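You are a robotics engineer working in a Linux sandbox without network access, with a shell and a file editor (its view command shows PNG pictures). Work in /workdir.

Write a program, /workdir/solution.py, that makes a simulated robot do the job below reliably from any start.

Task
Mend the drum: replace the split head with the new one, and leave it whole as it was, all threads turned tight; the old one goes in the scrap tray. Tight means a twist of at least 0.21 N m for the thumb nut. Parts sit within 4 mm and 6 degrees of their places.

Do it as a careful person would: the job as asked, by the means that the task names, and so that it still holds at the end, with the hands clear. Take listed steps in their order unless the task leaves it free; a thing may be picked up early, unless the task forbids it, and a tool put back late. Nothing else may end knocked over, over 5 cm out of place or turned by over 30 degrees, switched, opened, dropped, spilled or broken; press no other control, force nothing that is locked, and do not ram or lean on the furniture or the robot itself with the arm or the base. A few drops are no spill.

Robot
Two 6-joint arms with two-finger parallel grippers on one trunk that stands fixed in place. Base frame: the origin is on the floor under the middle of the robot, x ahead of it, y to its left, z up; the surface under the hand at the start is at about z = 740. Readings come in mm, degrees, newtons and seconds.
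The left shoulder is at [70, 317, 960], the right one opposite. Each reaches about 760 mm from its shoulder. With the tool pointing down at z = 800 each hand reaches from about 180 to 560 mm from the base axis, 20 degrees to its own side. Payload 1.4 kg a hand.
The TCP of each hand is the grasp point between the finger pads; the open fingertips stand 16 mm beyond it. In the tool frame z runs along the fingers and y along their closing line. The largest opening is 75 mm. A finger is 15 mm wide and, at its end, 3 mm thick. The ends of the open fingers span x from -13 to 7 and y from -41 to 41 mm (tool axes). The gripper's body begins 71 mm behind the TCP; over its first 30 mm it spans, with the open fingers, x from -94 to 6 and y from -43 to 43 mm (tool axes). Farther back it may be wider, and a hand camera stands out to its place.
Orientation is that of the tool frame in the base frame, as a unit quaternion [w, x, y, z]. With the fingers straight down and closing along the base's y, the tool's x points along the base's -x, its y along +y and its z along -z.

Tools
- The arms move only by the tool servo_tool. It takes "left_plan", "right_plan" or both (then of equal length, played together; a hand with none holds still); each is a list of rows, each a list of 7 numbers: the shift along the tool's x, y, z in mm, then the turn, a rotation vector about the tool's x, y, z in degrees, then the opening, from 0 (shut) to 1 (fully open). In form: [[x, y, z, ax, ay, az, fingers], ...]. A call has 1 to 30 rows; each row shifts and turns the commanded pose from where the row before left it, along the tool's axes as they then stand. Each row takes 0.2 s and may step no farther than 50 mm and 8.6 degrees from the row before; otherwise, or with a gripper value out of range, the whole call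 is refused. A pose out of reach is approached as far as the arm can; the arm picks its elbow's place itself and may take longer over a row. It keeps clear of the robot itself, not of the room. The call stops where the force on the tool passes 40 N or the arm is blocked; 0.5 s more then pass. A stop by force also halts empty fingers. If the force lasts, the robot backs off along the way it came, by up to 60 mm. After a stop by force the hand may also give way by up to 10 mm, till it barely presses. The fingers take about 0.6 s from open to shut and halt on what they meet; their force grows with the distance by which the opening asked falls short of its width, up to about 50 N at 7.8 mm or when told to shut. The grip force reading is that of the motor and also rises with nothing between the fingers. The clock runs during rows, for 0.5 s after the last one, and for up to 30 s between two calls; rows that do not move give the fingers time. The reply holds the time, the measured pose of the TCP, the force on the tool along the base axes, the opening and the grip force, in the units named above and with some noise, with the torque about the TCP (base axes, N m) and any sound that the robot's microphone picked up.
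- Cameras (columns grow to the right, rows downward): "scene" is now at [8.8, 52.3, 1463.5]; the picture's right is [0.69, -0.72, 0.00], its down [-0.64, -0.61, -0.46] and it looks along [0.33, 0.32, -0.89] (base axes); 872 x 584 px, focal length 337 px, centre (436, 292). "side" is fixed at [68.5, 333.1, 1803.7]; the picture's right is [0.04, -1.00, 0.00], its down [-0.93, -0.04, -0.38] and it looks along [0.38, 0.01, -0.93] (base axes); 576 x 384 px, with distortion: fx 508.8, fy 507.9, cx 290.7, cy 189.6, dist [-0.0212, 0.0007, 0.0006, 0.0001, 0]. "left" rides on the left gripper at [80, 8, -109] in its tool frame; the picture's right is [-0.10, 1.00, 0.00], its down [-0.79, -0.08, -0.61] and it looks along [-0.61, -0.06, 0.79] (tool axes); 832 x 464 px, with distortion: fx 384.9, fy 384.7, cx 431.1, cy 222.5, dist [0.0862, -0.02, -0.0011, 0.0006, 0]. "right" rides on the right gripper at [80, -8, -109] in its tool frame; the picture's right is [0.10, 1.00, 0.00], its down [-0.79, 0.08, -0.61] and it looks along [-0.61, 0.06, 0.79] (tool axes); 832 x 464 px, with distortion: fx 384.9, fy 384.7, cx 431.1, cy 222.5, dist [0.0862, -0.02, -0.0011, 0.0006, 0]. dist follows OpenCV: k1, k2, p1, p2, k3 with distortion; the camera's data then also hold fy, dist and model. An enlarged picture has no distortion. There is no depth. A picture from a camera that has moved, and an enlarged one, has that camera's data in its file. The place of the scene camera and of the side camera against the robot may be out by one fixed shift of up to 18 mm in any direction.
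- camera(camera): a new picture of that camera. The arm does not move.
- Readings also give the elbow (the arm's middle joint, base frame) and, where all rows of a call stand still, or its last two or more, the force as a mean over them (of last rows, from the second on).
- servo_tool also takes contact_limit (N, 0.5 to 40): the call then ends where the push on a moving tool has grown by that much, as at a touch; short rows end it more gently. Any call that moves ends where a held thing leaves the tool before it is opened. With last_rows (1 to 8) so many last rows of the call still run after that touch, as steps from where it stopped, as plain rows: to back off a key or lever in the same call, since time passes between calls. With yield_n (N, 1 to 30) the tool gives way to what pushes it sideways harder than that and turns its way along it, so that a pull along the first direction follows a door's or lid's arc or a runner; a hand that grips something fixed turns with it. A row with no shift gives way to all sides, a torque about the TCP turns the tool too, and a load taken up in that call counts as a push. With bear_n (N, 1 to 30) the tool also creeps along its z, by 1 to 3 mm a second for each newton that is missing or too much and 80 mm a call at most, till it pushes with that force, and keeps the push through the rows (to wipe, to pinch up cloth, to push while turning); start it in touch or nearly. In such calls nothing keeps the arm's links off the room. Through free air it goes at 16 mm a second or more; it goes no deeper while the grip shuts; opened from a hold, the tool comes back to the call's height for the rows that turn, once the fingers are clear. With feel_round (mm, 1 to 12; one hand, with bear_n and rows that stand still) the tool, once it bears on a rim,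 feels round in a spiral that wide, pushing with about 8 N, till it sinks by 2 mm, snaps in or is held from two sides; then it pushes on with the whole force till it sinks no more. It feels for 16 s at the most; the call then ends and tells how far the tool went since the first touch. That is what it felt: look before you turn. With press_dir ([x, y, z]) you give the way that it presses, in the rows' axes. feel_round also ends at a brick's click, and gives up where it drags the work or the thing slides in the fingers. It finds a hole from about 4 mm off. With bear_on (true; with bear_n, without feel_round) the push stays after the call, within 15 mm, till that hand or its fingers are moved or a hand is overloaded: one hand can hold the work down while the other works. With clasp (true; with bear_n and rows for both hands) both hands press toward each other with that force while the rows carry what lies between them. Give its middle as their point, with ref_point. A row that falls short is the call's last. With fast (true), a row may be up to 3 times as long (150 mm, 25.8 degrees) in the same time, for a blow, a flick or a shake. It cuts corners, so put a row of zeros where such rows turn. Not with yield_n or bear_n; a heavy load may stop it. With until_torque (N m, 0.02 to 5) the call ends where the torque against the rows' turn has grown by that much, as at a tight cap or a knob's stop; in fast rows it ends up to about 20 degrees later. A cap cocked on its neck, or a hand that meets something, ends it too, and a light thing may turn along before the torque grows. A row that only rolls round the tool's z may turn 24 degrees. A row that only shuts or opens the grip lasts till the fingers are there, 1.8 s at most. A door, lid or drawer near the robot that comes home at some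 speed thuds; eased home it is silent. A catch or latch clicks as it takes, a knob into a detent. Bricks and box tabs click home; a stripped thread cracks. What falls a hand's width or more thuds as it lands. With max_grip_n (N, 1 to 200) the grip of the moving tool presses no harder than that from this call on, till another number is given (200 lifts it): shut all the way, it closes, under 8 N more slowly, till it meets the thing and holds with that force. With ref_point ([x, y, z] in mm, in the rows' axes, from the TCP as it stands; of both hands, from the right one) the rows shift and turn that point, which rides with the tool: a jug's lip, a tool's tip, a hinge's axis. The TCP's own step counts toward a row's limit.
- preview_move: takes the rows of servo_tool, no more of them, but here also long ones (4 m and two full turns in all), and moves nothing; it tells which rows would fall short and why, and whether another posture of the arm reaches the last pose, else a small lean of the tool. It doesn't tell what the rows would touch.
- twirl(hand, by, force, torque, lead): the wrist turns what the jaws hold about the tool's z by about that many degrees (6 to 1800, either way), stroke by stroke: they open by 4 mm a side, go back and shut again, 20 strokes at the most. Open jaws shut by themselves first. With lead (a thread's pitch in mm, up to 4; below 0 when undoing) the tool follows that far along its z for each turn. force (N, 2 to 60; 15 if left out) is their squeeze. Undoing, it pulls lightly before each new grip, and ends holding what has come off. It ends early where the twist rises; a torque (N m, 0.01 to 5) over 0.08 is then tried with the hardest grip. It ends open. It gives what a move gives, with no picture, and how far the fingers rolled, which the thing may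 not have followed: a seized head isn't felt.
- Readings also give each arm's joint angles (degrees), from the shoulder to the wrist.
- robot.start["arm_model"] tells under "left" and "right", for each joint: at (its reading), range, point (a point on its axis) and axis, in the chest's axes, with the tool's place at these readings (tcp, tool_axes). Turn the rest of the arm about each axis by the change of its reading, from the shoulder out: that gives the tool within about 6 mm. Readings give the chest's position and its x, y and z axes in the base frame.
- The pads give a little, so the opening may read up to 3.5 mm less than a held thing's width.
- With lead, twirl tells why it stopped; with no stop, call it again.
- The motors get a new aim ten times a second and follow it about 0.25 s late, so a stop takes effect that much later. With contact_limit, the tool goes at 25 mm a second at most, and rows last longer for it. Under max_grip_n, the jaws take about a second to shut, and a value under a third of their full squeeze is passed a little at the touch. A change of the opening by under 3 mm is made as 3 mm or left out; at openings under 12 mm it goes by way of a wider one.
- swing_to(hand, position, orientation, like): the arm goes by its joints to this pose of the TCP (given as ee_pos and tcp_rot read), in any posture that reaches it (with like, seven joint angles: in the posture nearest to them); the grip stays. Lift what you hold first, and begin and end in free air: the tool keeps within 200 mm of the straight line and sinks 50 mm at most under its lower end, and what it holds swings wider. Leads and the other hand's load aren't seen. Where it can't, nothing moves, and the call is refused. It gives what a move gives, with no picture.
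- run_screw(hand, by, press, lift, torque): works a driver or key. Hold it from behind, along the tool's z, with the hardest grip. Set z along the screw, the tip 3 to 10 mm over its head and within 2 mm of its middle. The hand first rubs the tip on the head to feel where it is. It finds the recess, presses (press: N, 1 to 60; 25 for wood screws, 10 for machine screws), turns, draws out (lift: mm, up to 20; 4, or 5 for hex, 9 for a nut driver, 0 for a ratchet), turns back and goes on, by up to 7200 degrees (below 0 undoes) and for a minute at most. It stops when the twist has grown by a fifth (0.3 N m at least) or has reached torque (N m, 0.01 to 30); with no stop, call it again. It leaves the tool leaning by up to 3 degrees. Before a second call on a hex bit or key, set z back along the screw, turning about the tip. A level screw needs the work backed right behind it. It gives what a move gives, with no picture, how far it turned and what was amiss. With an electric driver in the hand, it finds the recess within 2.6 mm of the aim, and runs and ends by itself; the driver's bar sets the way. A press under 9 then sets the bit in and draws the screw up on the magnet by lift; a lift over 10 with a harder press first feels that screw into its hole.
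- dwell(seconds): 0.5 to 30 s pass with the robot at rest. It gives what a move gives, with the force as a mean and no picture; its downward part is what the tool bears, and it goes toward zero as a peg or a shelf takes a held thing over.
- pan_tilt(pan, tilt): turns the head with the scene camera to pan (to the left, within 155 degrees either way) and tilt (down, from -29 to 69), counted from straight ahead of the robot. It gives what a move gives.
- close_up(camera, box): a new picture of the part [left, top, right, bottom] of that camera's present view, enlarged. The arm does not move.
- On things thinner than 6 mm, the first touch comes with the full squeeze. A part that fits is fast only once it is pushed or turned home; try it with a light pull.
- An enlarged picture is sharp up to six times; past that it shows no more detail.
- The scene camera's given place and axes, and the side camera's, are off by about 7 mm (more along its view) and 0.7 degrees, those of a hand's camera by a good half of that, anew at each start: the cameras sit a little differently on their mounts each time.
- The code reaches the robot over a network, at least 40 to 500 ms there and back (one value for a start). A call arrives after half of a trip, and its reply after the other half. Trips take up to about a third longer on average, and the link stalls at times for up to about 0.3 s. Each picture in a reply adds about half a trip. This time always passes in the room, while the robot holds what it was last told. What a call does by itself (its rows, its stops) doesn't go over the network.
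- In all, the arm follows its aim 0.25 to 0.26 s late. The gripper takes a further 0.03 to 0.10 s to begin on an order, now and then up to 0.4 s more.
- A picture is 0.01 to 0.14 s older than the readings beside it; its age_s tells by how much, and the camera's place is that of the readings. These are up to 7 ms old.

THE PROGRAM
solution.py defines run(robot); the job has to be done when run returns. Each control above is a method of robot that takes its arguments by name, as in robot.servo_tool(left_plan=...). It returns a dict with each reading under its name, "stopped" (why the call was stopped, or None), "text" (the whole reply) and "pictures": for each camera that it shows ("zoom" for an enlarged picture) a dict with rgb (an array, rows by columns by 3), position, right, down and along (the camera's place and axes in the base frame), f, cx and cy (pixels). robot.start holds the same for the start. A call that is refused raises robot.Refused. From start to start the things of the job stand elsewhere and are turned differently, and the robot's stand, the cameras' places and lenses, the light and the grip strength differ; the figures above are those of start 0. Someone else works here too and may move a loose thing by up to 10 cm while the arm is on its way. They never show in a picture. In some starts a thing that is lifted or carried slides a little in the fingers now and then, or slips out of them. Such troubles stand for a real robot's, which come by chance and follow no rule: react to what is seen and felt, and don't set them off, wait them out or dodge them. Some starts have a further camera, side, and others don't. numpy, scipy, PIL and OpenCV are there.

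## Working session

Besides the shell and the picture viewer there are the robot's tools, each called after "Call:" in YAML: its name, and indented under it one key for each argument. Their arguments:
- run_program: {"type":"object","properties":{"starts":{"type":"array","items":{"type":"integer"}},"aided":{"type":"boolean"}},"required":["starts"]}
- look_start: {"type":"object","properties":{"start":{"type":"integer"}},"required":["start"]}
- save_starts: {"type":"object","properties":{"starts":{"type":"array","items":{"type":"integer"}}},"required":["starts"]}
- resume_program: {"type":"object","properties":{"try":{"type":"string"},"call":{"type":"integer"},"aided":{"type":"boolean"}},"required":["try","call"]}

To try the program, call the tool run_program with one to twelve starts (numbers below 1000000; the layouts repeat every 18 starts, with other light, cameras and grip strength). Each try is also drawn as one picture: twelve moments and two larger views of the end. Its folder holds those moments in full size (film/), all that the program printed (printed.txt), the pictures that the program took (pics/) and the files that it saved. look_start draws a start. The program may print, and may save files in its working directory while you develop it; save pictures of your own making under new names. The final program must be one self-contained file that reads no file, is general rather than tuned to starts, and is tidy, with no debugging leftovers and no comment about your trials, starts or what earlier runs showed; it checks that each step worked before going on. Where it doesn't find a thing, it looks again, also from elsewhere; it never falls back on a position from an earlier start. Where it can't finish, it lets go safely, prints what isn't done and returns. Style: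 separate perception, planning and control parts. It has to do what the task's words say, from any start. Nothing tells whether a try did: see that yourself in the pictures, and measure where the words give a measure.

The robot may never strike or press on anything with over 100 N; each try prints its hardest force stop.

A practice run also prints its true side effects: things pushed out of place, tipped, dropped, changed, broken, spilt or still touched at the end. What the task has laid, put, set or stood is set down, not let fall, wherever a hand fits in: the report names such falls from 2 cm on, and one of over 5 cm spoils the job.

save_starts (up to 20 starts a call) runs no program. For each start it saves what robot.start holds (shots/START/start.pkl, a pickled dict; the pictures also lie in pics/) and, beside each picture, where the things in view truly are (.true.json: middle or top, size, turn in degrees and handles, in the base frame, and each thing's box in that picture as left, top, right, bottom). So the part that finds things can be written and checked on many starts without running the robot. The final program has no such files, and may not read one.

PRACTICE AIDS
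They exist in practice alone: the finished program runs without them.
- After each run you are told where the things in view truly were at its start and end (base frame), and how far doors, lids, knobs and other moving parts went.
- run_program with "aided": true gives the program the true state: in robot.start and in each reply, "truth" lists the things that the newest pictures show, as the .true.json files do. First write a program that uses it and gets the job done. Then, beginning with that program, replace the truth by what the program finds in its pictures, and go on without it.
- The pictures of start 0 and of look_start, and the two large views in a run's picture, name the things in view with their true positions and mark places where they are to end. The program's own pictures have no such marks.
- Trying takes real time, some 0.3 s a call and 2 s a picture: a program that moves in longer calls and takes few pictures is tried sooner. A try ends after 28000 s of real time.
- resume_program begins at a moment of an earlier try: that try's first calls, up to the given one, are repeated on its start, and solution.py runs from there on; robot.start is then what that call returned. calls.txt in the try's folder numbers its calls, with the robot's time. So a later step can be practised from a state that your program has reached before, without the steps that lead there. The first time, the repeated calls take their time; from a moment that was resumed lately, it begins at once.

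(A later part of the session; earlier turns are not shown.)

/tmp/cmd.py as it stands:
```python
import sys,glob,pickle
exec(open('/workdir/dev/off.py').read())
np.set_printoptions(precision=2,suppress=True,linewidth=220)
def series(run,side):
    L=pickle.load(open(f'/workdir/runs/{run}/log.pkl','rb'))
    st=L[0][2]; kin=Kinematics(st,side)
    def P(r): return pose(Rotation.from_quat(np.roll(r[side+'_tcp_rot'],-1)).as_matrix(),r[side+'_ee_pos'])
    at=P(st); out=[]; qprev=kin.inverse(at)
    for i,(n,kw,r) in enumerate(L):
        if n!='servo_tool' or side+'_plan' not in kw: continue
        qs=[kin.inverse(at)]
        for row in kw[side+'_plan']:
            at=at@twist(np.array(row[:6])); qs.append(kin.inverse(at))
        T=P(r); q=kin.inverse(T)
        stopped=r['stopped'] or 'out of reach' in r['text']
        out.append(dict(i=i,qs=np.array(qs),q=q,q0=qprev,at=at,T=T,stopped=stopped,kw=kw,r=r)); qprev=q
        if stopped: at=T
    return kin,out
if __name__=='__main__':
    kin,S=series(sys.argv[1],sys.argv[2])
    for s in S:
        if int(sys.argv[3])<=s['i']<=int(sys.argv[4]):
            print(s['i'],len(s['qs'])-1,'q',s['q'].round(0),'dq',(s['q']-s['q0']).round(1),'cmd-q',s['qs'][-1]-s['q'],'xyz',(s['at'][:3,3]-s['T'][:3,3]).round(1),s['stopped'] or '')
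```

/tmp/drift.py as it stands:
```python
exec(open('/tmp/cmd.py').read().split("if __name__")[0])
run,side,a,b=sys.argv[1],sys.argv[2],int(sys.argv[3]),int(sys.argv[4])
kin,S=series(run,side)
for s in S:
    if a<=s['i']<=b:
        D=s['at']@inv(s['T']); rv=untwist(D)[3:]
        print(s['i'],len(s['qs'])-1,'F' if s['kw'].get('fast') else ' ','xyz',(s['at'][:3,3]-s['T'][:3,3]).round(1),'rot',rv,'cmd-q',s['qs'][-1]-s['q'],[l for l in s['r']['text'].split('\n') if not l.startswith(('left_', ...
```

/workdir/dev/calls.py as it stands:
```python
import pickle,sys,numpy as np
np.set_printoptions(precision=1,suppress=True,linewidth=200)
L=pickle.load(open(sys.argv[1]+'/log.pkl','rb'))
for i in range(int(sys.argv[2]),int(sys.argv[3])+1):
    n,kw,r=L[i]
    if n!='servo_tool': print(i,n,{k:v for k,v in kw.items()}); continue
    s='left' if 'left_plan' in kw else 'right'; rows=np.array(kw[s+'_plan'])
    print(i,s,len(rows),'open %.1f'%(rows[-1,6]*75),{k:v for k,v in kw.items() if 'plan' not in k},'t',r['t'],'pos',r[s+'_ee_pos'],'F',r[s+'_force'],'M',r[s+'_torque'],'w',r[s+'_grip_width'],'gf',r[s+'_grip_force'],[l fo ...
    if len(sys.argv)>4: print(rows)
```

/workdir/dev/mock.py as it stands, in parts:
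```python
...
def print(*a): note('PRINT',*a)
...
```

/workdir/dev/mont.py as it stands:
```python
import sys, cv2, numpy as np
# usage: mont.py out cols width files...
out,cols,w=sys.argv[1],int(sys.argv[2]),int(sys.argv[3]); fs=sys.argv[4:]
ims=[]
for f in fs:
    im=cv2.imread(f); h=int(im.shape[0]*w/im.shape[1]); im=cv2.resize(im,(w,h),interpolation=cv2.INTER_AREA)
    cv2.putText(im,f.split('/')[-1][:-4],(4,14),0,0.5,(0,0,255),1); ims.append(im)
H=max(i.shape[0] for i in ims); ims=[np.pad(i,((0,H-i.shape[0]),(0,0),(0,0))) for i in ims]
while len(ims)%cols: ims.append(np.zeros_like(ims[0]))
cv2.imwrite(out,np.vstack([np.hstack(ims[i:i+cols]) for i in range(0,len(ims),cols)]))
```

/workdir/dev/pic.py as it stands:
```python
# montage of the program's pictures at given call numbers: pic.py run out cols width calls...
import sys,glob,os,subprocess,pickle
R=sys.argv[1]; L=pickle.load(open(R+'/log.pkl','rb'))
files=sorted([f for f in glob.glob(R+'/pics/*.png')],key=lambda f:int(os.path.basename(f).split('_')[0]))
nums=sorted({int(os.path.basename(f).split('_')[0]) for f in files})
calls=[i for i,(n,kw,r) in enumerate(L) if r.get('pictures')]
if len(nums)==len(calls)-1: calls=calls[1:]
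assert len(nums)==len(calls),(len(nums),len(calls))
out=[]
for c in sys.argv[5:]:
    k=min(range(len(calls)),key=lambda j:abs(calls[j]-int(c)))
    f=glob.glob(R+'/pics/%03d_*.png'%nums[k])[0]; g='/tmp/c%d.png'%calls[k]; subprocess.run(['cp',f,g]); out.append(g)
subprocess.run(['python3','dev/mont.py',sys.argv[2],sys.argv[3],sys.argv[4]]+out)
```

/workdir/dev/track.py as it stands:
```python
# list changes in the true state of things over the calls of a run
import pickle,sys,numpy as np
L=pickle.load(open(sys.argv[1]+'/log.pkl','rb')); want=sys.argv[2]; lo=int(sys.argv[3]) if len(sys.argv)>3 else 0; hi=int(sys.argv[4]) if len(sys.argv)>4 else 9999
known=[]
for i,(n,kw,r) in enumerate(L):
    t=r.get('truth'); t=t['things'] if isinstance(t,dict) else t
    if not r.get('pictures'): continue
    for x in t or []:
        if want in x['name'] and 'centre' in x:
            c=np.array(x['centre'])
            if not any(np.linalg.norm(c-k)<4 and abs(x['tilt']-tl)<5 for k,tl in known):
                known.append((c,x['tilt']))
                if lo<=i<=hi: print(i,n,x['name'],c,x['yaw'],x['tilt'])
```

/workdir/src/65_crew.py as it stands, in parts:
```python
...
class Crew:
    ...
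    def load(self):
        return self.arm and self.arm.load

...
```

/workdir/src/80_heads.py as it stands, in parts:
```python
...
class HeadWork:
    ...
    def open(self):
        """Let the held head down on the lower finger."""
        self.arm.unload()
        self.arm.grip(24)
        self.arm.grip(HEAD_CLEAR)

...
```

View /workdir/view/a.png

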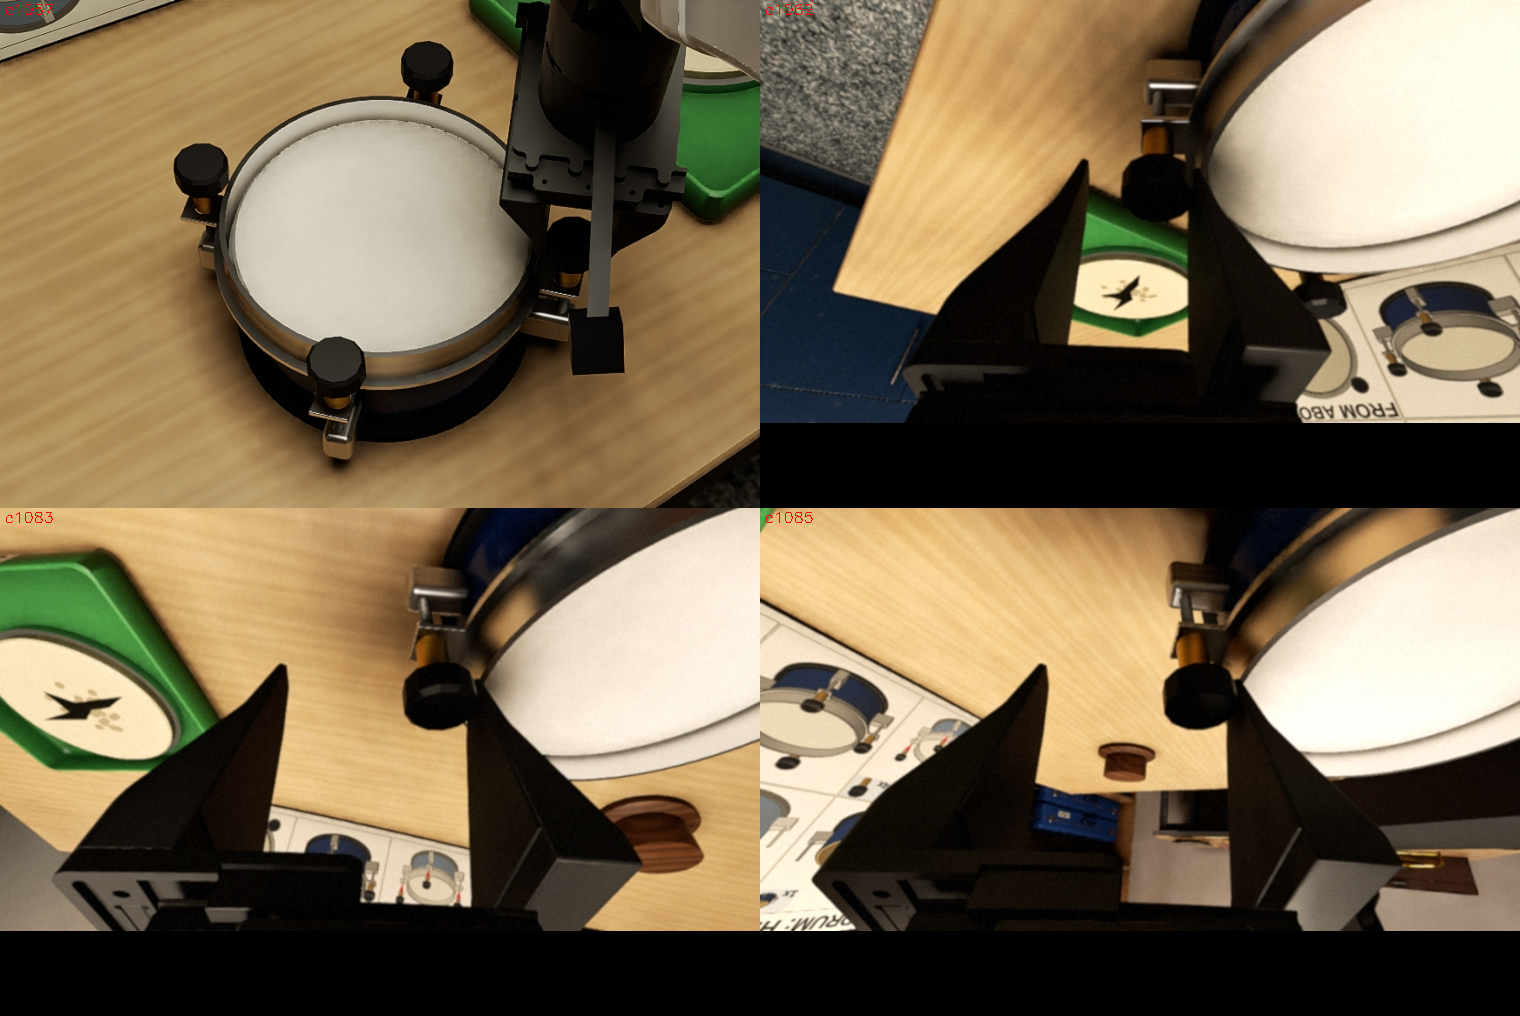

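```bash
cd /workdir && sed -n 1,45p src/20_shapes.py; grep -n "class Fingers" -A28 src/20_shapes.py; sed -n 1054,1085p runs/020_start2/notes.txt | grep -v "core\|route" | cut -c1-200
```

```text
# ======================================================================================
# Perception: the shapes of the parts
# ======================================================================================

TABLE = 740.0
PLATE = np.array([(-60, -410, 870), (152, 410, 895.0)])  # corners of the robot's shoulder plate
ROD_CIRCLE, ROD_TOP = 99.0, 86.0
HEAD_SEAT, HOOP_SEAT, NUT_SEAT = 60.8, 68.8, 71.8       # undersides of the parts above the table
SHELL_RADIUS, SHELL_TOP = 76.0, 74.8
HEAD_RADIUS, HEAD_HEIGHT = 84.5, 16.0
HOOP_WALL, HOOP_HEIGHT, EAR_REACH = 82.6, 24.0, 109.0
NUT_HEIGHT, KNOB_RADIUS, KNOB_FOOT = 37.2, 14.1, 23.3
THREAD = 6.5                                            # mm, and so turns, from a nut's seat to where it comes free
NEW_HEAD_LEVEL = 31.0                                   # underside of the new head on its rest
TRAY_HALF, TRAY_FLOOR, TRAY_HEIGHT = 115.0, 4.0, 30.0
LEAFLET_HEIGHT = 270.0
RIM, FLANGE, EAR, KNOB, BARREL, FILM, RING, ROD, LUG, SHELL = range(10)
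QUARTERS = [turn(z=90 * i) for i in range(4)]
RING_TILTS = {0: 1, 8: 6, 16: 12, 24: 16, 32: 20, 40: 24}   # ways to lie: a tilt, and in how many directions it is tried


class Group:
    """Shapes that move as one; the muted ones only hide the others."""

    def __init__(self, parts, muted=()):
        self.parts, self.muted = list(parts), list(muted)

    def edges(self, eye):
        return np.vstack([moved_rows(T, shape.edges(apply(inv(T), eye))) for shape, T in self.parts])

    def hides(self, P, eye):
        hidden = np.zeros(len(P), bool)
        for shape, T in self.parts + self.muted:
            hidden |= shape.hides(apply(inv(T), P), apply(inv(T), eye))
        return hidden


class Nut:
    """Thumb nut; the origin is the middle of the barrel's open end."""

    radius, height = KNOB_RADIUS, NUT_HEIGHT
    rim = np.vstack([circle(r, z, 12)[:, :3] for r, z in ((6.6, 0), (KNOB_RADIUS, KNOB_FOOT), (KNOB_RADIUS, NUT_HEIGHT - 1))])
    tilts, spins = {0: 1, 45: 8, 85: 16, 130: 8, 180: 1}, (0,)
153:class Fingers:
154-    """Both fingers at an opening, in the tool's frame."""
155-
156-    SECTIONS = ((16, -5, 2.7), (1.5, -18, 5.2), (-11, -27, 7.4), (-48, -62, 22.4), (-62, -94, 22.8))  # z, -x end, thickness
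157-
158-    def __init__(self, width):
159-        self.half = width / 2
160-
161-    def edges(self, eye):
162-        rows = []
163-        for s in (-1, 1):
164-            back = [(6, s * (self.half + t), z) for z, _, t in self.SECTIONS[:4]]
165-            face = [(x, s * self.half, z) for z, x in ((16, 6), (16, -5), (1.5, -18))]
166-            rows += [polyline(back, 1.0, dark=(0, -s, 0)), polyline(face, 1.5, dark=(0, s, 0)),
167-                     polyline([(6, s * self.half, 16), back[0]], 0.4, dark=(0, 0, -1), tag=1)]
168-        return np.vstack(rows)
169-
170-    def hides(self, P, eye):
171-        return np.zeros(len(P), bool)
172-
173-    def hulls(self):
174-        """Convex pieces that together hold the fingers and the gripper's body."""
175-        out = [np.array([(x, y, z) for x in (6, -94) for y in (-62, 62) for z in (-61, -85)], float)]
176-        for s in (-1, 1):
177-            corners = [[(x, s * (self.half + y), z) for x in (6, x0) for y in (0, t)] for z, x0, t in self.SECTIONS]
178-            out += [np.array(a + b, float) for a, b in zip(corners[:-1], corners[1:])]
179-        return out
180-
181-
NUT 2 right 16 -40 110 t 1925.0
 look drum r 0.4 # 1038 sup 0.46 n 456 sur 2 d [-1.1 -1.5 -0.2 -0.7] est [480.3  84. ] 84.5 true [485, 84, 783] -50 0
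 look drum r 0.4 # 1040 sup 0.42 n 974 sur 5 d [ 1.4  0.8  1.1 -1.1] est [481.   83.1] 84.3 true [485, 84, 783] -50 0
 look drum r 0.4 # 1042 sup 0.44 n 767 sur 1 d [-0.6  0.5  0.   0. ] est [481.   83.1] 84.4 true [485, 84, 783] -50 0
   settle miss [-2.88 -1.57 -2.82] lead [0. 0. 0.]
   stroke -54.9 -> 0.80  homing [ 2.55 -4.54] end miss [ 0.37 -2.81  1.58] w 27.7 Mz 0.11 F [6.  4.6 1.2]
 look drum s 0.4 # 1046 sup 0.46 n 1001 sur 1 d [ 0.5 -0.8  0.1  0.6] est [481.1  82.9] 84.3 true [486, 83, 783] -49 0
   stroke -54.6 -> 0.65  homing [ 2.07 -4.53] end miss [-0.92 -1.4   1.13] w 27.7 Mz 0.06 F [-3.3 -1.1  0.7]
 look drum s 0.4 # 1048 sup 0.49 n 880 sur 1 d [ 0.4  0.  -0.1  0.1] est [482.   83.1] 84.9 true [486, 83, 783] -49 0
   stroke -40.1 -> 0.54  homing [ 1.46 -3.33] end miss [-1.18 -0.96  0.39] w 27.7 Mz 0.05 F [-7.  -4.4  1.3]
 look drum s 0.4 # 1050 sup 0.46 n 1052 sur 0 d [ 0.1  0.2 -0.2 -0. ] est [482.3  83.1] 84.9 true [486, 83, 783] -49 0
 look drum r 0.4 # 1052 sup 0.44 n 756 sur 2 d [-1.4  0.4  0.1  0.3] est [482.3  83.1] 84.9 true [486, 83, 783] -49 0
   settle miss [ 0.45 -1.26  3.19] lead [1.44 0.78 1.41]
   stroke -54.9 -> 0.39  homing [ 1.97 -4.42] end miss [-0.05 -2.    0.29] w 27.9 Mz 0.1 F [2.4 3.  0.5]
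 look drum s 0.4 # 1055 sup 0.45 n 1000 sur 0 d [ 0.1 -0.3 -0.1  0.4] est [482.2  82.7] 85.0 true [487, 82, 783] -49 0
   stroke -54.9 -> 0.23  homing [ 1.68 -4.33] end miss [-1.08 -1.17  0.83] w 27.9 Mz 0.07 F [-1.5 -0.1  0.4]
 look drum s 0.4 # 1057 sup 0.48 n 868 sur 1 d [ 0.1 -0.2 -0.2  0.2] est [482.7  82.6] 85.4 true [487, 82, 783] -48 0
   # 1058 servo_tool ['stopped in row 5 (right hand): the torque grew by the amount asked; the commanded pose is now the measured one']
   stroke -10.8 -> 0.20 True homing [ 1.1  -3.08] end miss [1.85 0.23 0.  ] w 27.9 Mz -0.35 F [4.8 4.4 2.5]
 look drum s 0.4 # 1059 sup 0.48 n 825 sur 1 d [ 1.   0.2 -0.4 -0.8] est [483.1  82.3] 85.6 true [487, 83, 783] -49 0
   stroke -1.6 -> 0.20  homing [ 0.21 -0.5 ] end miss [-0.02 -0.74  1.05] w 27.9 Mz 0.59 F [-5.5 -5.6  0.5]
```

```bash
cd /workdir && grep -n "CHECKPOINT\|MISHAP" runs/020_start2/notes.txt | cut -c1-150; awk '/CHECKPOINT 3/,/CHECKPOINT 4/' runs/020_start2/notes.txt | grep -v "core\|route" | cut -c1-190; python3 dev/calls.py runs/020_start2 422 430 | cut -c1-200; python3 /tmp/drift.py 020_start2 left 422 430 | cut -c1-110; python3 /tmp/drift.py 020_start2 right 422 430 | cut -c1-110
```

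```text
1:CHECKPOINT 0 0 find the parts t 0 real 0
13:CHECKPOINT 1 16 take the thumb nuts off t 24.2 real 33
424:CHECKPOINT 2 403 take the hoop off t 783.5 real 1266
437:CHECKPOINT 3 416 put the split head in the scrap tray t 818.1 real 1322
455:CHECKPOINT 4 439 lay the new head on the shell t 870.0 real 1393
486:CHECKPOINT 5 470 put the hoop back t 924.6 real 1480
588:CHECKPOINT 6 532 put the thumb nuts back t 1022.1 real 1666
773:MISHAP # 730 settle < regrip < run_down < fit_nuts | the fingers did not get round what they should grip
818:MISHAP # 778 settle < regrip < run_down < fit_nuts | the fingers did not get round what they should grip
881:MISHAP # 845 settle < regrip < run_down < fit_nuts | the fingers did not get round what they should grip
917:MISHAP # 886 settle < regrip < run_down < fit_nuts | the fingers did not get round what they should grip
968:MISHAP # 949 settle < regrip < approach < run_down < fit_nuts | the fingers did not get round what they should grip
1003:MISHAP # 985 play < stroke < run_down < fit_nuts | a pose is beyond the left arm's reach
1053:CHECKPOINT 7 1036 tighten the thumb nuts t 1925.0 real 3249
1095:MISHAP # 1067 confirm < approach < tighten < tighten_nuts | the drum is not seen where it was
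1138:MISHAP # 1095 confirm < approach < tighten < tighten_nuts | the drum is not seen where it was
1341:CHECKPOINT 8 1228 check the drum t 2320.6 real 4678
CHECKPOINT 3 416 put the split head in the scrap tray t 818.1 real 1322
HEAD drum right -90 -15 10 15 32 t 793.1
 look drum r 0.4 # 420 sup 0.35 n 272 sur 4 d [ 0.4 -1.  -1.7  2.5] est [479.4  59.1] 94.1 true [485, 60, 783] -38 0
 look drum r 6 # 420 sup 0.38 n 274 sur 1 d [ 2.  -1.3 -1.6  3.3] est [479.4  59.1] 94.1 true [485, 60, 783] -38 0
 look drum r 40 # 420 sup 0.35 n 274 sur 2 d [ 2.6 -2.9 -2.9  1. ] est [479.4  59.1] 94.1 true [485, 60, 783] -38 0
 look drum r 0.4 # 422 sup 0.42 n 324 sur 3 d [ 1.7 -1.   0.   0.9] est [480.6  58.8] 96.3 true [485, 60, 783] -38 0
   enter miss [ 2.21  2.4  -0.78] [ 0.   4.  -1.9]
 held old head # 425 sup 0.51 n 86 moved [0.4 0.6 0.5 1.2 0.  0.1] tilt 11.7 w 16.1 est [481.5  55.  822.5] true [489, 57, 823] -37 9
 look tray s 0.4 # 427 sup 0.46 n 359 sur 2 d [ 0.3 -0.2 -0.8  0. ] est [735.6 -89.3] 47.6 true [739, -88, 755] -42 0
 held old head # 429 sup 0.44 n 83 moved [-0.2 -0.  -0.3 -2.7 -0.   0.2] tilt 33.8 w 15.4 est [745.3 -86.1 824.9] true [747, -82, 822] -12 35
 look tray r 0.4 # 430 sup 0.46 n 139 sur 1 d [1.5 0.  0.3 0.2] est [735.8 -89.9] 47.5 true [739, -88, 755] -42 0
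 look old head s 0.4 # 439 sup 0.55 n 331 sur 3 d [ 2.1  5.1  0.9 -0. ] est [759.9 -83.3] 0.0 true [765, -77, 752] -8 0
CHECKPOINT 4 439 lay the new head on the shell t 870.0 real 1393
422 camera {'camera': 'right'}
423 right 8 open 34.0 {} t 839.7 pos [402.5, 79.5, 807.4] F [0.0, 4.0, -1.9] M [-0.04, -0.01, -0.04] w 34.3 gf 0.1 []
424 right 15 open 0.0 {} t 843.5 pos [404.6, 75.8, 836.0] F [3.3, 5.6, -7.6] M [0.13, -0.13, 0.1] w 16.1 gf 58.4 []
425 camera {'camera': 'right'}
426 pan_tilt {'pan': -6.922582392918106, 'tilt': 45.97101269220232}
427 close_up {'camera': 'scene', 'box': [371, 225, 503, 356]}
428 right 20 open 0.0 {} t 849.8 pos [678.3, -106.3, 872.2] F [-0.7, 1.0, 0.1] M [-0.02, 0.09, -0.02] w 15.4 gf 58.0 []
429 camera {'camera': 'right'}
430 camera {'camera': 'right'}
423 8   xyz [3.1 1.2 5.5] rot [1.15 0.26 0.32] cmd-q [-0.31 -1.16  0.63 -0.87  0.93 -0.47] ["right joints allo
424 15   xyz [-1.7 -1.1 33.3] rot [-1.07 -3.4  -1.34] cmd-q [ 0.36 -2.95  0.26  0.58 -3.89 -1.82] ["right join
428 20   xyz [ 3.8 -2.1 -6.5] rot [ 0.09 -0.21  0.36] cmd-q [-0.47  1.22 -0.47 -1.02  0.7  -0.44] ["right join
```

```bash
cd /workdir && python3 dev/track.py runs/020_start2 "drum shell" 416 440; python3 dev/pic.py runs/020_start2 view/a.png 2 760 420 422 425 429
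```

```text
425 camera small drum shell [487.  57. 793.] -38.0 7
429 camera small drum shell [471.  59. 783.] -37.0 0
```

View /workdir/view/a.png

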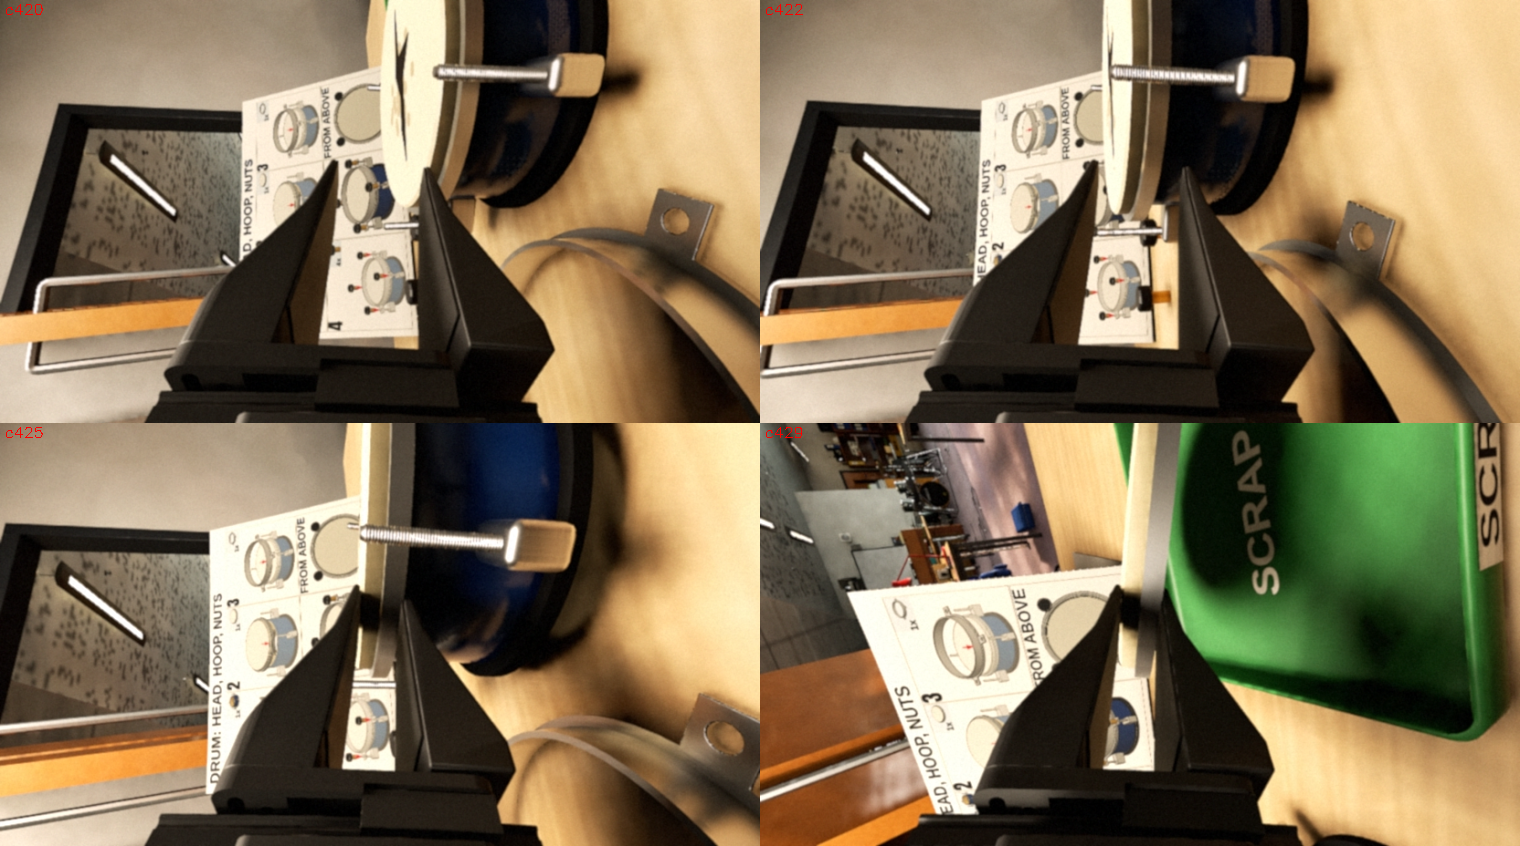

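```bash
cd /workdir && cat > /tmp/lifts.py <<'E'
import glob,pickle,numpy as np
for f in sorted(glob.glob('/workdir/runs/*/log.pkl')):
    try: L=pickle.load(open(f,'rb'))
    except Exception: continue
    prev=None
    for i,(n,kw,r) in enumerate(L):
        if n!='servo_tool': continue
        s='left' if 'left_plan' in kw else 'right'
        if s+'_plan' not in kw: continue
        w=r[s+'_grip_width']
        if kw[s+'_plan'][-1][6]==0 and 5<w<18 and prev is not None and prev[s+'_grip_width']>25 and 790<prev[s+'_ee_pos'][2]<830:
            t=next((x[2]['truth'] for x in L[i:i+3] if x[2].get('truth') and x[0]!='servo_tool'),None)
            t=(t['things'] if isinstance(t,dict) else t) or []
            g={x['name']:(x['centre'][2],x['tilt'],x['yaw']) for x in t if 'centre' in x and x['name'] in('small drum shell','split head')}
            print(f.split('/')[-2],i,s[0],'w',w,'rise %.0f'%(r[s+'_ee_pos'][2]-prev[s+'_ee_pos'][2]),'F',r[s+'_force'],g)
        prev=r
E
python3 /tmp/lifts.py | cut -c1-200
```

```text
018_start0 373 r w 16.4 rise 1 F [-1.1, -4.3, 2.8] {'split head': (812.0, 2, -92.0), 'small drum shell': (783.0, 0, -92.0)}
018_start1 426 l w 16.5 rise -0 F [-0.4, 1.2, 2.1] {'split head': (810.0, 1, -103.0), 'small drum shell': (783.0, 0, -102.0)}
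018_start1 453 l w 15.5 rise 1 F [4.3, 0.3, -0.1] {'split head': (752.0, 0, -128.0), 'small drum shell': (783.0, 0, -102.0)}
018_start12 422 l w 17.5 rise -0 F [-1.2, 2.7, 1.9] {'split head': (810.0, 1, -132.0), 'small drum shell': (783.0, 0, -132.0)}
018_start12 449 l w 15.5 rise 3 F [3.5, -0.2, -3.1] {'split head': (752.0, 0, -168.0), 'small drum shell': (783.0, 0, -132.0)}
018_start14 422 r w 16.6 rise -2 F [-1.9, -3.6, 1.8] {'split head': (810.0, 1, -130.0), 'small drum shell': (783.0, 0, -129.0)}
018_start14 450 l w 15.7 rise 1 F [2.6, 0.3, 0.5] {'split head': (752.0, 0, -130.0), 'small drum shell': (783.0, 0, -130.0)}
018_start17 375 r w 17.6 rise -1 F [-1.2, -1.5, 0.1] {'split head': (811.0, 1, -130.0), 'small drum shell': (783.0, 0, -129.0)}
018_start17 404 l w 15.3 rise 3 F [3.9, 0.0, -1.5] {'split head': (752.0, 0, -151.0), 'small drum shell': (783.0, 0, -129.0)}
018_start29 411 l w 16.0 rise 0 F [-1.2, 1.4, 1.9] {'split head': (811.0, 1, -132.0), 'small drum shell': (783.0, 0, -132.0)}
018_start29 438 l w 15.8 rise 2 F [3.5, 1.0, 0.1] {'split head': (752.0, 0, -144.0), 'small drum shell': (783.0, 0, -132.0)}
018_start5 376 r w 16.2 rise -1 F [-1.7, -0.5, 0.3] {'split head': (812.0, 2, -135.0), 'small drum shell': (783.0, 0, -135.0)}
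018_start5 405 l w 15.6 rise 5 F [5.2, -1.2, -4.6] {'split head': (752.0, 0, -141.0), 'small drum shell': (783.0, 0, -135.0)}
019_start0 353 r w 7.0 rise 46 F [1.1, 2.6, -4.1] {'split head': (846.0, 11, -92.0), 'small drum shell': (783.0, 0, -91.0)}
019_start1 377 l w 15.2 rise 57 F [2.1, -1.1, -3.7] {'split head': (857.0, 10, -135.0), 'small drum shell': (783.0, 0, -135.0)}
019_start1 401 l w 15.8 rise 40 F [1.7, -0.3, -3.2] {'split head': (752.0, 0, -164.0), 'small drum shell': (783.0, 0, -135.0)}
019_start2 483 r w 6.8 rise 40 F [1.2, 3.9, -3.6] {'split head': (842.0, 7, -37.0), 'small drum shell': (783.0, 0, -39.0)}
020_start1 379 l w 15.5 rise 48 F [1.8, -1.7, -8.3] {'split head': (830.0, 16, -133.0), 'small drum shell': (799.0, 12, -133.0)}
020_start1 403 l w 15.5 rise 42 F [2.9, 0.3, -4.0] {'split head': (752.0, 0, -169.0), 'small drum shell': (783.0, 0, -132.0)}
020_start2 424 r w 16.1 rise 29 F [3.3, 5.6, -7.6] {'split head': (823.0, 9, -37.0), 'small drum shell': (793.0, 7, -38.0)}
020_start2 448 l w 15.2 rise 43 F [-0.1, 2.3, -2.1] {'split head': (752.0, 0, -8.0), 'small drum shell': (783.0, 0, -37.0)}
020_start4 370 l w 15.7 rise 70 F [-0.2, -0.6, -2.9] {'split head': (868.0, 11, -136.0), 'small drum shell': (783.0, 0, -135.0)}
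020_start4 394 l w 15.0 rise 42 F [3.0, -1.0, -3.6] {'split head': (752.0, 0, -135.0), 'small drum shell': (783.0, 0, -135.0)}
020_start5 439 l w 15.6 rise 75 F [2.3, 0.0, -0.7] {'split head': (875.0, 12, -139.0), 'small drum shell': (783.0, 0, -133.0)}
020_start5 464 l w 15.0 rise 44 F [4.5, -0.7, -3.5] {'split head': (752.0, 0, -121.0), 'small drum shell': (783.0, 0, -133.0)}
```

```bash
cd /workdir && sed -n 130,291p src/10_edges.py; sed -n 45,152p src/20_shapes.py; sed -n 181,222p src/20_shapes.py
```

```text
            away = c[:, :2] @ eye[:2] / r - r
            facing = [n[0] * away + n[1] * (eye[2] - z) > 0 for n in normals[i:i + 2]]
            rows.append(c[facing[0] != facing[1]])
    for (r0, z0), (r1, z1), n in zip(profile[:-1], profile[1:], normals[1:-1]):
        cos = (r0 - n[1] * (eye[2] - z0) / n[0]) / max(np.hypot(*eye[:2]), 1e-6)
        if abs(cos) < 1:
            for way in (-1, 1):
                u = direction(heading(eye) + way * np.degrees(np.arccos(cos)))
                rows.append(polyline([r0 * u + z0 * UP, r1 * u + z1 * UP], step, tag=tag))
    rows = np.vstack(rows)
    rows[:, 6:9] = dark * (profile[:, 1].mean() * UP - rows[:, :3]) / 10
    return rows


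def behind_cylinder(P, eye, r, z0, z1, hollow=False):
    d = eye - P
    a = np.maximum((d[:, :2] ** 2).sum(1), 1e-9)
    b = (P[:, :2] * d[:, :2]).sum(1) / a
    disc = b * b - ((P[:, :2] ** 2).sum(1) - r * r) / a
    root = np.sqrt(np.maximum(disc, 0))
    t0, t1 = -b - root, -b + root
    dz = np.where(np.abs(d[:, 2]) < 1e-6, 1e-6, d[:, 2])
    s0, s1 = (z0 - P[:, 2]) / dz, (z1 - P[:, 2]) / dz
    s0, s1 = np.maximum(np.minimum(s0, s1), 0), np.minimum(np.maximum(s0, s1), 1)
    if hollow:
        return (disc > 0) & (((t0 > s0) & (t0 < s1)) | ((t1 > s0) & (t1 < s1)))
    return (disc > 0) & (np.maximum(t0, s0) < np.minimum(t1, s1))


def behind_box(P, eye, lo, hi):
    d = np.where(np.abs(eye - P) < 1e-6, 1e-6, eye - P)
    s0, s1 = (lo - P) / d, (hi - P) / d
    return np.maximum(np.minimum(s0, s1).max(1), 0) < np.minimum(np.maximum(s0, s1).min(1), 1)


def visible_edges(pic, shape, T, others=()):
    """Unhidden edge samples of a shape at T; others are (shape, pose) in the way, all in the camera's frame."""
    eye = inv(T)[:3, 3]
    rows = shape.edges(eye)
    P = apply(T, rows[:, :3])
    rows = rows[pic.free(pic.project(P)) & (P[:, 2] > 25)]
    rows = rows[~shape.hides(rows[:, :3], eye)]
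    for other, at in others:
        rows = rows[~other.hides(apply(inv(at) @ T, rows[:, :3]), inv(at)[:3, 3])]
    P = apply(T, rows[:, :3])
    px = pic.project(P)
    tangent = pic.project(P + 0.1 * rows[:, 3:6] @ T[:3, :3].T) - px
    normal = tangent[:, ::-1] * [1, -1] / np.maximum(np.linalg.norm(tangent, axis=1, keepdims=True), 1e-9)
    toward_dark = ((pic.project(P + 0.1 * rows[:, 6:9] @ T[:3, :3].T) - px) * normal).sum(1)
    normal[toward_dark > 0] *= -1
    return rows, px, normal, rows[:, 6:9].any(1)


def match_edges(pic, px, normal, signed, reach):
    """For each sample the offset of the likeliest edge along its normal, and a weight from 0 to 1."""
    g = pic.edge_profile(px, normal, signed, reach + 1)
    left, mid, right = g[:, :-2], g[:, 1:-1], g[:, 2:]
    steps = np.arange(-reach, reach + 1)
    strength = np.where((mid >= left) & (mid > right) & (mid > 0.012), mid / (mid + 0.04), 0)
    best = np.argmax(strength * np.exp(-(steps / (0.9 * reach)) ** 2), axis=1)
    i = np.arange(len(px))
    a, b, c = left[i, best], mid[i, best], right[i, best]
    return steps[best] + np.clip(0.5 * (a - c) / np.minimum(a - 2 * b + c, -1e-9), -0.5, 0.5), strength[i, best]


def edge_jacobian(pic, T, points, px, normal):
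    P = apply(T, points)
    grad = np.column_stack([((pic.project(P + 0.05 * axis) - px) * normal).sum(1) / 0.05 for axis in T[:3, :3].T])
    return np.hstack([grad, np.cross(points, grad) * np.pi / 180])


class Fit:
    """A fitted pose with its information matrix and how well each edge sample was matched."""

    def __init__(self, T, info=None, tags=(), hits=(), surprise=0.0):
        self.T, self.surprise = T, surprise
        self.info = np.zeros((6, 6)) if info is None else info
        self.tags, self.hits = np.asarray(tags), np.asarray(hits)
        self.count, self.found = len(self.hits), float(self.hits.sum())
        self.support = self.found / max(self.count, 1)
        self.merit = self.found / (self.count + 15) * np.exp(-surprise / 400)
        self.evidence = (self.found - 0.2 * self.count) * np.exp(-surprise / 400)

    def holds(self, least):
        """Whether enough of the shape's edges were found, and near enough to where they were expected."""
        return self.support > least and self.found > 12 and self.surprise < 40


def refine(pic, shape, T, prior, prior_info, reaches, others=()):
    """Robust Gauss-Newton fit of a pose to the picture's edges, held by a prior."""
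    for reach in reaches:
        rows, px, normal, signed = visible_edges(pic, shape, T, others)
        if len(rows) < 8:
            return Fit(T)
        offset, strength = match_edges(pic, px, normal, signed, reach)
        J = edge_jacobian(pic, T, rows[:, :3], px, normal)
        x, off = np.zeros(6), untwist(inv(prior) @ T)
        scale = max(0.8, reach / 4)
        for widen in (2.0, 1.4, 1.0, 1.0):
            w = strength / (1 + ((offset - J @ x) / (scale * widen)) ** 2) ** 2 / (1.5 * scale) ** 2
            info = J.T @ (J * w[:, None])
            x = np.linalg.solve(info + prior_info, J.T @ (w * offset) - prior_info @ off)
        T = T @ twist(x)
    hits = strength * np.exp(-((offset - J @ x) / 1.5) ** 2)
    return Fit(T, info, rows[:, 9], hits, (off + x) @ prior_info @ (off + x))


def best_shifts(pic, shape, T, radius, cell, others):
    """(score, samples, pose) for the two shifts of the shape's picture, within radius pixels, that match best."""
    rows, px, normal, signed = visible_edges(pic, shape, T, others)
    if len(rows) < 8:
        return []
    n = int(radius / cell) + 1
    maps = np.pad(pic.edge_maps(cell), ((0, 0), (n + 1, n + 1), (n + 1, n + 1)))
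    way = np.rint(np.arctan2(normal[:, 1], normal[:, 0]) * 8 / np.pi).astype(int) % 16
    score = np.zeros((2 * n + 1, 2 * n + 1), np.float32)
    for (u, v), k, one_way in zip(np.rint(px / cell).astype(int) + 1, way, signed):
        window = np.s_[v:v + 2 * n + 1, u:u + 2 * n + 1]
        score += maps[k][window] if one_way else 0.6 * np.maximum(maps[k][window], maps[k - 8][window])
    peaks = np.argwhere(score >= cv2.dilate(score, np.ones((5, 5), np.uint8)))
    peaks = peaks[np.argsort(-score[peaks[:, 0], peaks[:, 1]])[:2]]
    middle, distance = px.mean(0), np.linalg.norm(apply(T, rows[:, :3].mean(0)))
    out = []
    for v, u in peaks:
        a, b = (unit(r) for r in pic.rays([middle, middle + cell * np.array([u - n, v - n])]))
        out.append((score[v, u], len(rows), shift(*(distance * (b - a))) @ T))
    return out


def locate(pic, shape, guess, cov, others=()):
    """The pose of a shape in the camera's frame, searched as widely as the guess's covariance asks for."""
    prior_info = np.linalg.inv(cov)
    rows, px, normal, _ = visible_edges(pic, shape, guess, others)
    if len(rows) < 8:
        return Fit(guess)
    J = edge_jacobian(pic, guess, rows[:, :3], px, normal)
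    spread = np.sqrt(np.percentile(((J @ cov) * J).sum(1), 90))
    fits = [refine(pic, shape, guess, guess, prior_info, reaches, others) for reaches in ((10, 7, 5, 3, 3), (4, 3, 3))]
    if spread > 3:
        rng = np.random.default_rng(0)
        draws = rng.multivariate_normal(np.zeros(6), cov, int(np.clip(spread, 6, 30)))
        cell = int(np.clip(spread / 3, 2, 5))
        starts = []
        for x in [np.zeros(6), *draws]:
            starts += best_shifts(pic, shape, guess @ twist(x), min(3 * spread, 150), cell, others)
        starts.sort(key=lambda start: -start[0] / (start[1] + 15))
        reaches = (12, 9, 6, 4, 3, 3) if cell > 3 else (6, 4, 3, 3)
        fits += [refine(pic, shape, T, guess, prior_info, reaches, others) for _, _, T in starts[:6]]
    best = max(fits, key=lambda fit: fit.evidence)
    return refine(pic, shape, best.T, guess, prior_info, (4, 3, 3), others)


def locate_held(pic, shape, guess, sigma, others=()):
    """Like locate, for a thing that has mostly stayed as it was but may have slid or turned by much more."""
    best = None
    for scale in (0.35, 1.0, 3.0):
        fit = locate(pic, shape, guess, np.diag(np.square(scale * np.array(sigma))), others)
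        if best is None or fit.evidence > best.evidence + 0.25 * abs(best.evidence):
            best = fit
        if scale >= 1 and best.support > 0.4:
            break
    return best
    tilts, spins = {0: 1, 45: 8, 85: 16, 130: 8, 180: 1}, (0,)
    likely, sure = 0.36, 0.52   # shares of its edges that must match: where it is expected, and anywhere else

    def edges(self, eye):
        r = KNOB_RADIUS
        knob = [(r - 1, KNOB_FOOT), (r, KNOB_FOOT + 1), (r, NUT_HEIGHT - 2.1), (r - 2.1, NUT_HEIGHT)]
        barrel = outline([(6.6, 0), (6.6, KNOB_FOOT)], eye, 0.8, tag=BARREL, ends=(True, False))
        apart = ~behind_cylinder(barrel[:, :3], eye, r + 1, KNOB_FOOT - 0.5, NUT_HEIGHT)
        return np.vstack([outline(knob, eye, 1.5, dark=1, tag=KNOB), barrel[apart]])

    def hides(self, P, eye):
        return (behind_cylinder(P, eye, 13.2, KNOB_FOOT + 0.5, NUT_HEIGHT - 1.5)
                | behind_cylinder(P, eye, 6.2, 0.3, KNOB_FOOT))


class RodTip:
    """The end of a rod that stands out over the hoop; the origin is the middle of its flat top."""

    def edges(self, eye):
        return np.vstack([outline([(2.95, -13), (2.95, -1.1), (2, 0)], eye, 0.5, tag=ROD, ends=(False, False)),
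                          circle(2, 0, 0.3, tag=ROD)])

    def hides(self, P, eye):
        return np.zeros(len(P), bool)


class Hoop:
    """Hoop with four ears; the origin is the middle of its underside."""

    radius, height = EAR_REACH - 8, HOOP_HEIGHT
    rim = np.vstack([circle(89, 0, 25)[:, :3], [EAR_REACH * direction(90 * i) for i in range(4)]])
    tilts, spins = RING_TILTS, range(0, 90, 6)
    likely, sure = 0.3, 0.35

    def __init__(self):
        ear = polyline([(89, -10, 3), (109, -10, 3), (109, 10, 3), (89, 10, 3)], tag=EAR)
        self.rows = np.vstack([circle(81.1, HOOP_HEIGHT, dark=(1, 0), tag=RIM),
                               circle(84.1, HOOP_HEIGHT, dark=(-1, 0), tag=RIM),
                               circle(89, 3, 5, tag=FLANGE), circle(89, 0, 5, tag=FLANGE),
                               *(moved_rows(T, ear) for T in QUARTERS)])

    def edges(self, eye):
        return self.rows

    def hides(self, P, eye):
        hidden = np.zeros(len(P), bool)
        for r, z0, z1 in ((81.6, 0, 23.5), (83.6, 0, 23.5), (86, 0.4, 2.6), (88.4, 0.4, 2.6)):
            hidden |= behind_cylinder(P, eye, r, z0, z1, hollow=True)
        for T in QUARTERS:
            hidden |= behind_box(apply(T, P), apply(T, eye), (85, -9.6, 0.4), (108.6, 9.6, 2.6))
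        return hidden


class Head:
    """Drum head: a film over a ring; the origin is the middle of the ring's underside."""

    radius, height, rim = HEAD_RADIUS, HEAD_HEIGHT, circle(HEAD_RADIUS, 0, 25)[:, :3]
    tilts, spins = RING_TILTS, (0,)
    likely, sure = 0.3, 0.35

    def __init__(self):
        self.rows = np.vstack([circle(78.9, HEAD_HEIGHT, dark=(1, -1), tag=FILM),
                               circle(HEAD_RADIUS, 8, 4, tag=RING), circle(HEAD_RADIUS, 0, 4, tag=RING)])

    def edges(self, eye):
        return self.rows

    def hides(self, P, eye):
        return behind_cylinder(P, eye, 78.4, 1, HEAD_HEIGHT - 0.3) | behind_cylinder(P, eye, 84, 0.3, 7.7)


class Shell:
    """Drum shell with its foot, lugs and rods; the origin is on the table under its middle."""

    radius, height = ROD_CIRCLE + KNOB_RADIUS, NUT_SEAT + NUT_HEIGHT

    def edges(self, eye):
        rows = [circle(84, 0, 5, dark=(-1, 0), tag=SHELL)]
        for T in QUARTERS:
            at = T @ shift(ROD_CIRCLE)
            rows.append(moved_rows(at, outline([(3, 46), (3, ROD_TOP)], apply(inv(at), eye), tag=ROD, ends=(False, True))))
        return np.vstack(rows)

    def hides(self, P, eye):
        hidden = behind_cylinder(P, eye, 75.5, 0, 74.5) | behind_cylinder(P, eye, 83.5, 0.3, 5)
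        for T in QUARTERS:
            hidden |= behind_box(apply(T, P), apply(T, eye), (76, -6.5, 24), (105, 6.5, 44))
        return hidden


class Tray:
    """Square tray; the origin is on the table under its middle."""

    radius, height = 1.42 * TRAY_HALF, TRAY_HEIGHT

    def __init__(self):
        def square(half, z):
            return [moved_rows(T, polyline([(half, -half, z), (half, half, z)], 5)) for T in QUARTERS]
        self.rows = np.vstack(square(TRAY_HALF, TRAY_HEIGHT) + square(TRAY_HALF, 0) + square(TRAY_HALF - 5, TRAY_FLOOR))

    def edges(self, eye):
        return self.rows

    def hides(self, P, eye):
        lo, hi = (TRAY_HALF - 4.5, 0.5 - TRAY_HALF, 0.3), (TRAY_HALF - 0.5, TRAY_HALF - 0.5, TRAY_HEIGHT - 0.5)
        return np.any([behind_box(apply(T, P), apply(T, eye), lo, hi) for T in QUARTERS], 0)



class Block:
    """An upright cylinder that is only kept clear of."""

    def __init__(self, radius, height):
        self.radius, self.height = radius, height


def middle_of(shape, T):
    return apply(T, shape.height / 2 * UP)


def rested(shape, T, z):
    """A part's pose, raised or lowered until its lowest point is at a height."""
    return shift(z=z - apply(T, shape.rim)[:, 2].min()) @ T


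def rod_pose(i, height=0.0):
    return QUARTERS[i] @ shift(ROD_CIRCLE, 0, height)


NUT, ROD_TIP, HOOP, HEAD, BARE_SHELL, TRAY = Nut(), RodTip(), Hoop(), Head(), Shell(), Tray()
NUTS = ("first nut", "second nut", "third nut", "fourth nut")
SHAPES = {"drum": BARE_SHELL, "tray": TRAY, "old head": HEAD, "new head": HEAD, "hoop": HOOP, **dict.fromkeys(NUTS, NUT),
          "rest": Block(71, NEW_HEAD_LEVEL + HEAD_HEIGHT), "hoop's place": Block(HOOP.radius, HOOP.height)}
SEATS = {"old head": shift(z=HEAD_SEAT), "new head": shift(z=HEAD_SEAT), "hoop": shift(z=HOOP_SEAT),
         **{name: rod_pose(i, NUT_SEAT) for i, name in enumerate(NUTS)}}
AS_FOUND = {name: T for name, T in SEATS.items() if name != "new head"}


def near_seat(name, T):
    """Whether a part with this pose in the drum's frame is on its rod, on the shell or down over the rods."""
    off = T[:3, 3] - SEATS[name][:3, 3]
    if name in NUTS:
        return np.hypot(*off[:2]) < 5 and off[2] < THREAD + 5
    return np.linalg.norm(off) < (5 if name == "hoop" else 12) and tilt_of(T) < (3 if name == "hoop" else 8)


def drum_shape(fitted, muted=()):
    """The shell with the parts that are on it, given as their poses by name."""
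    parts = [(BARE_SHELL, np.eye(4))] + [(SHAPES[name], T) for name, T in fitted.items()]
    return Group([part for part in parts if part[0] not in muted], [part for part in parts if part[0] in muted])
```

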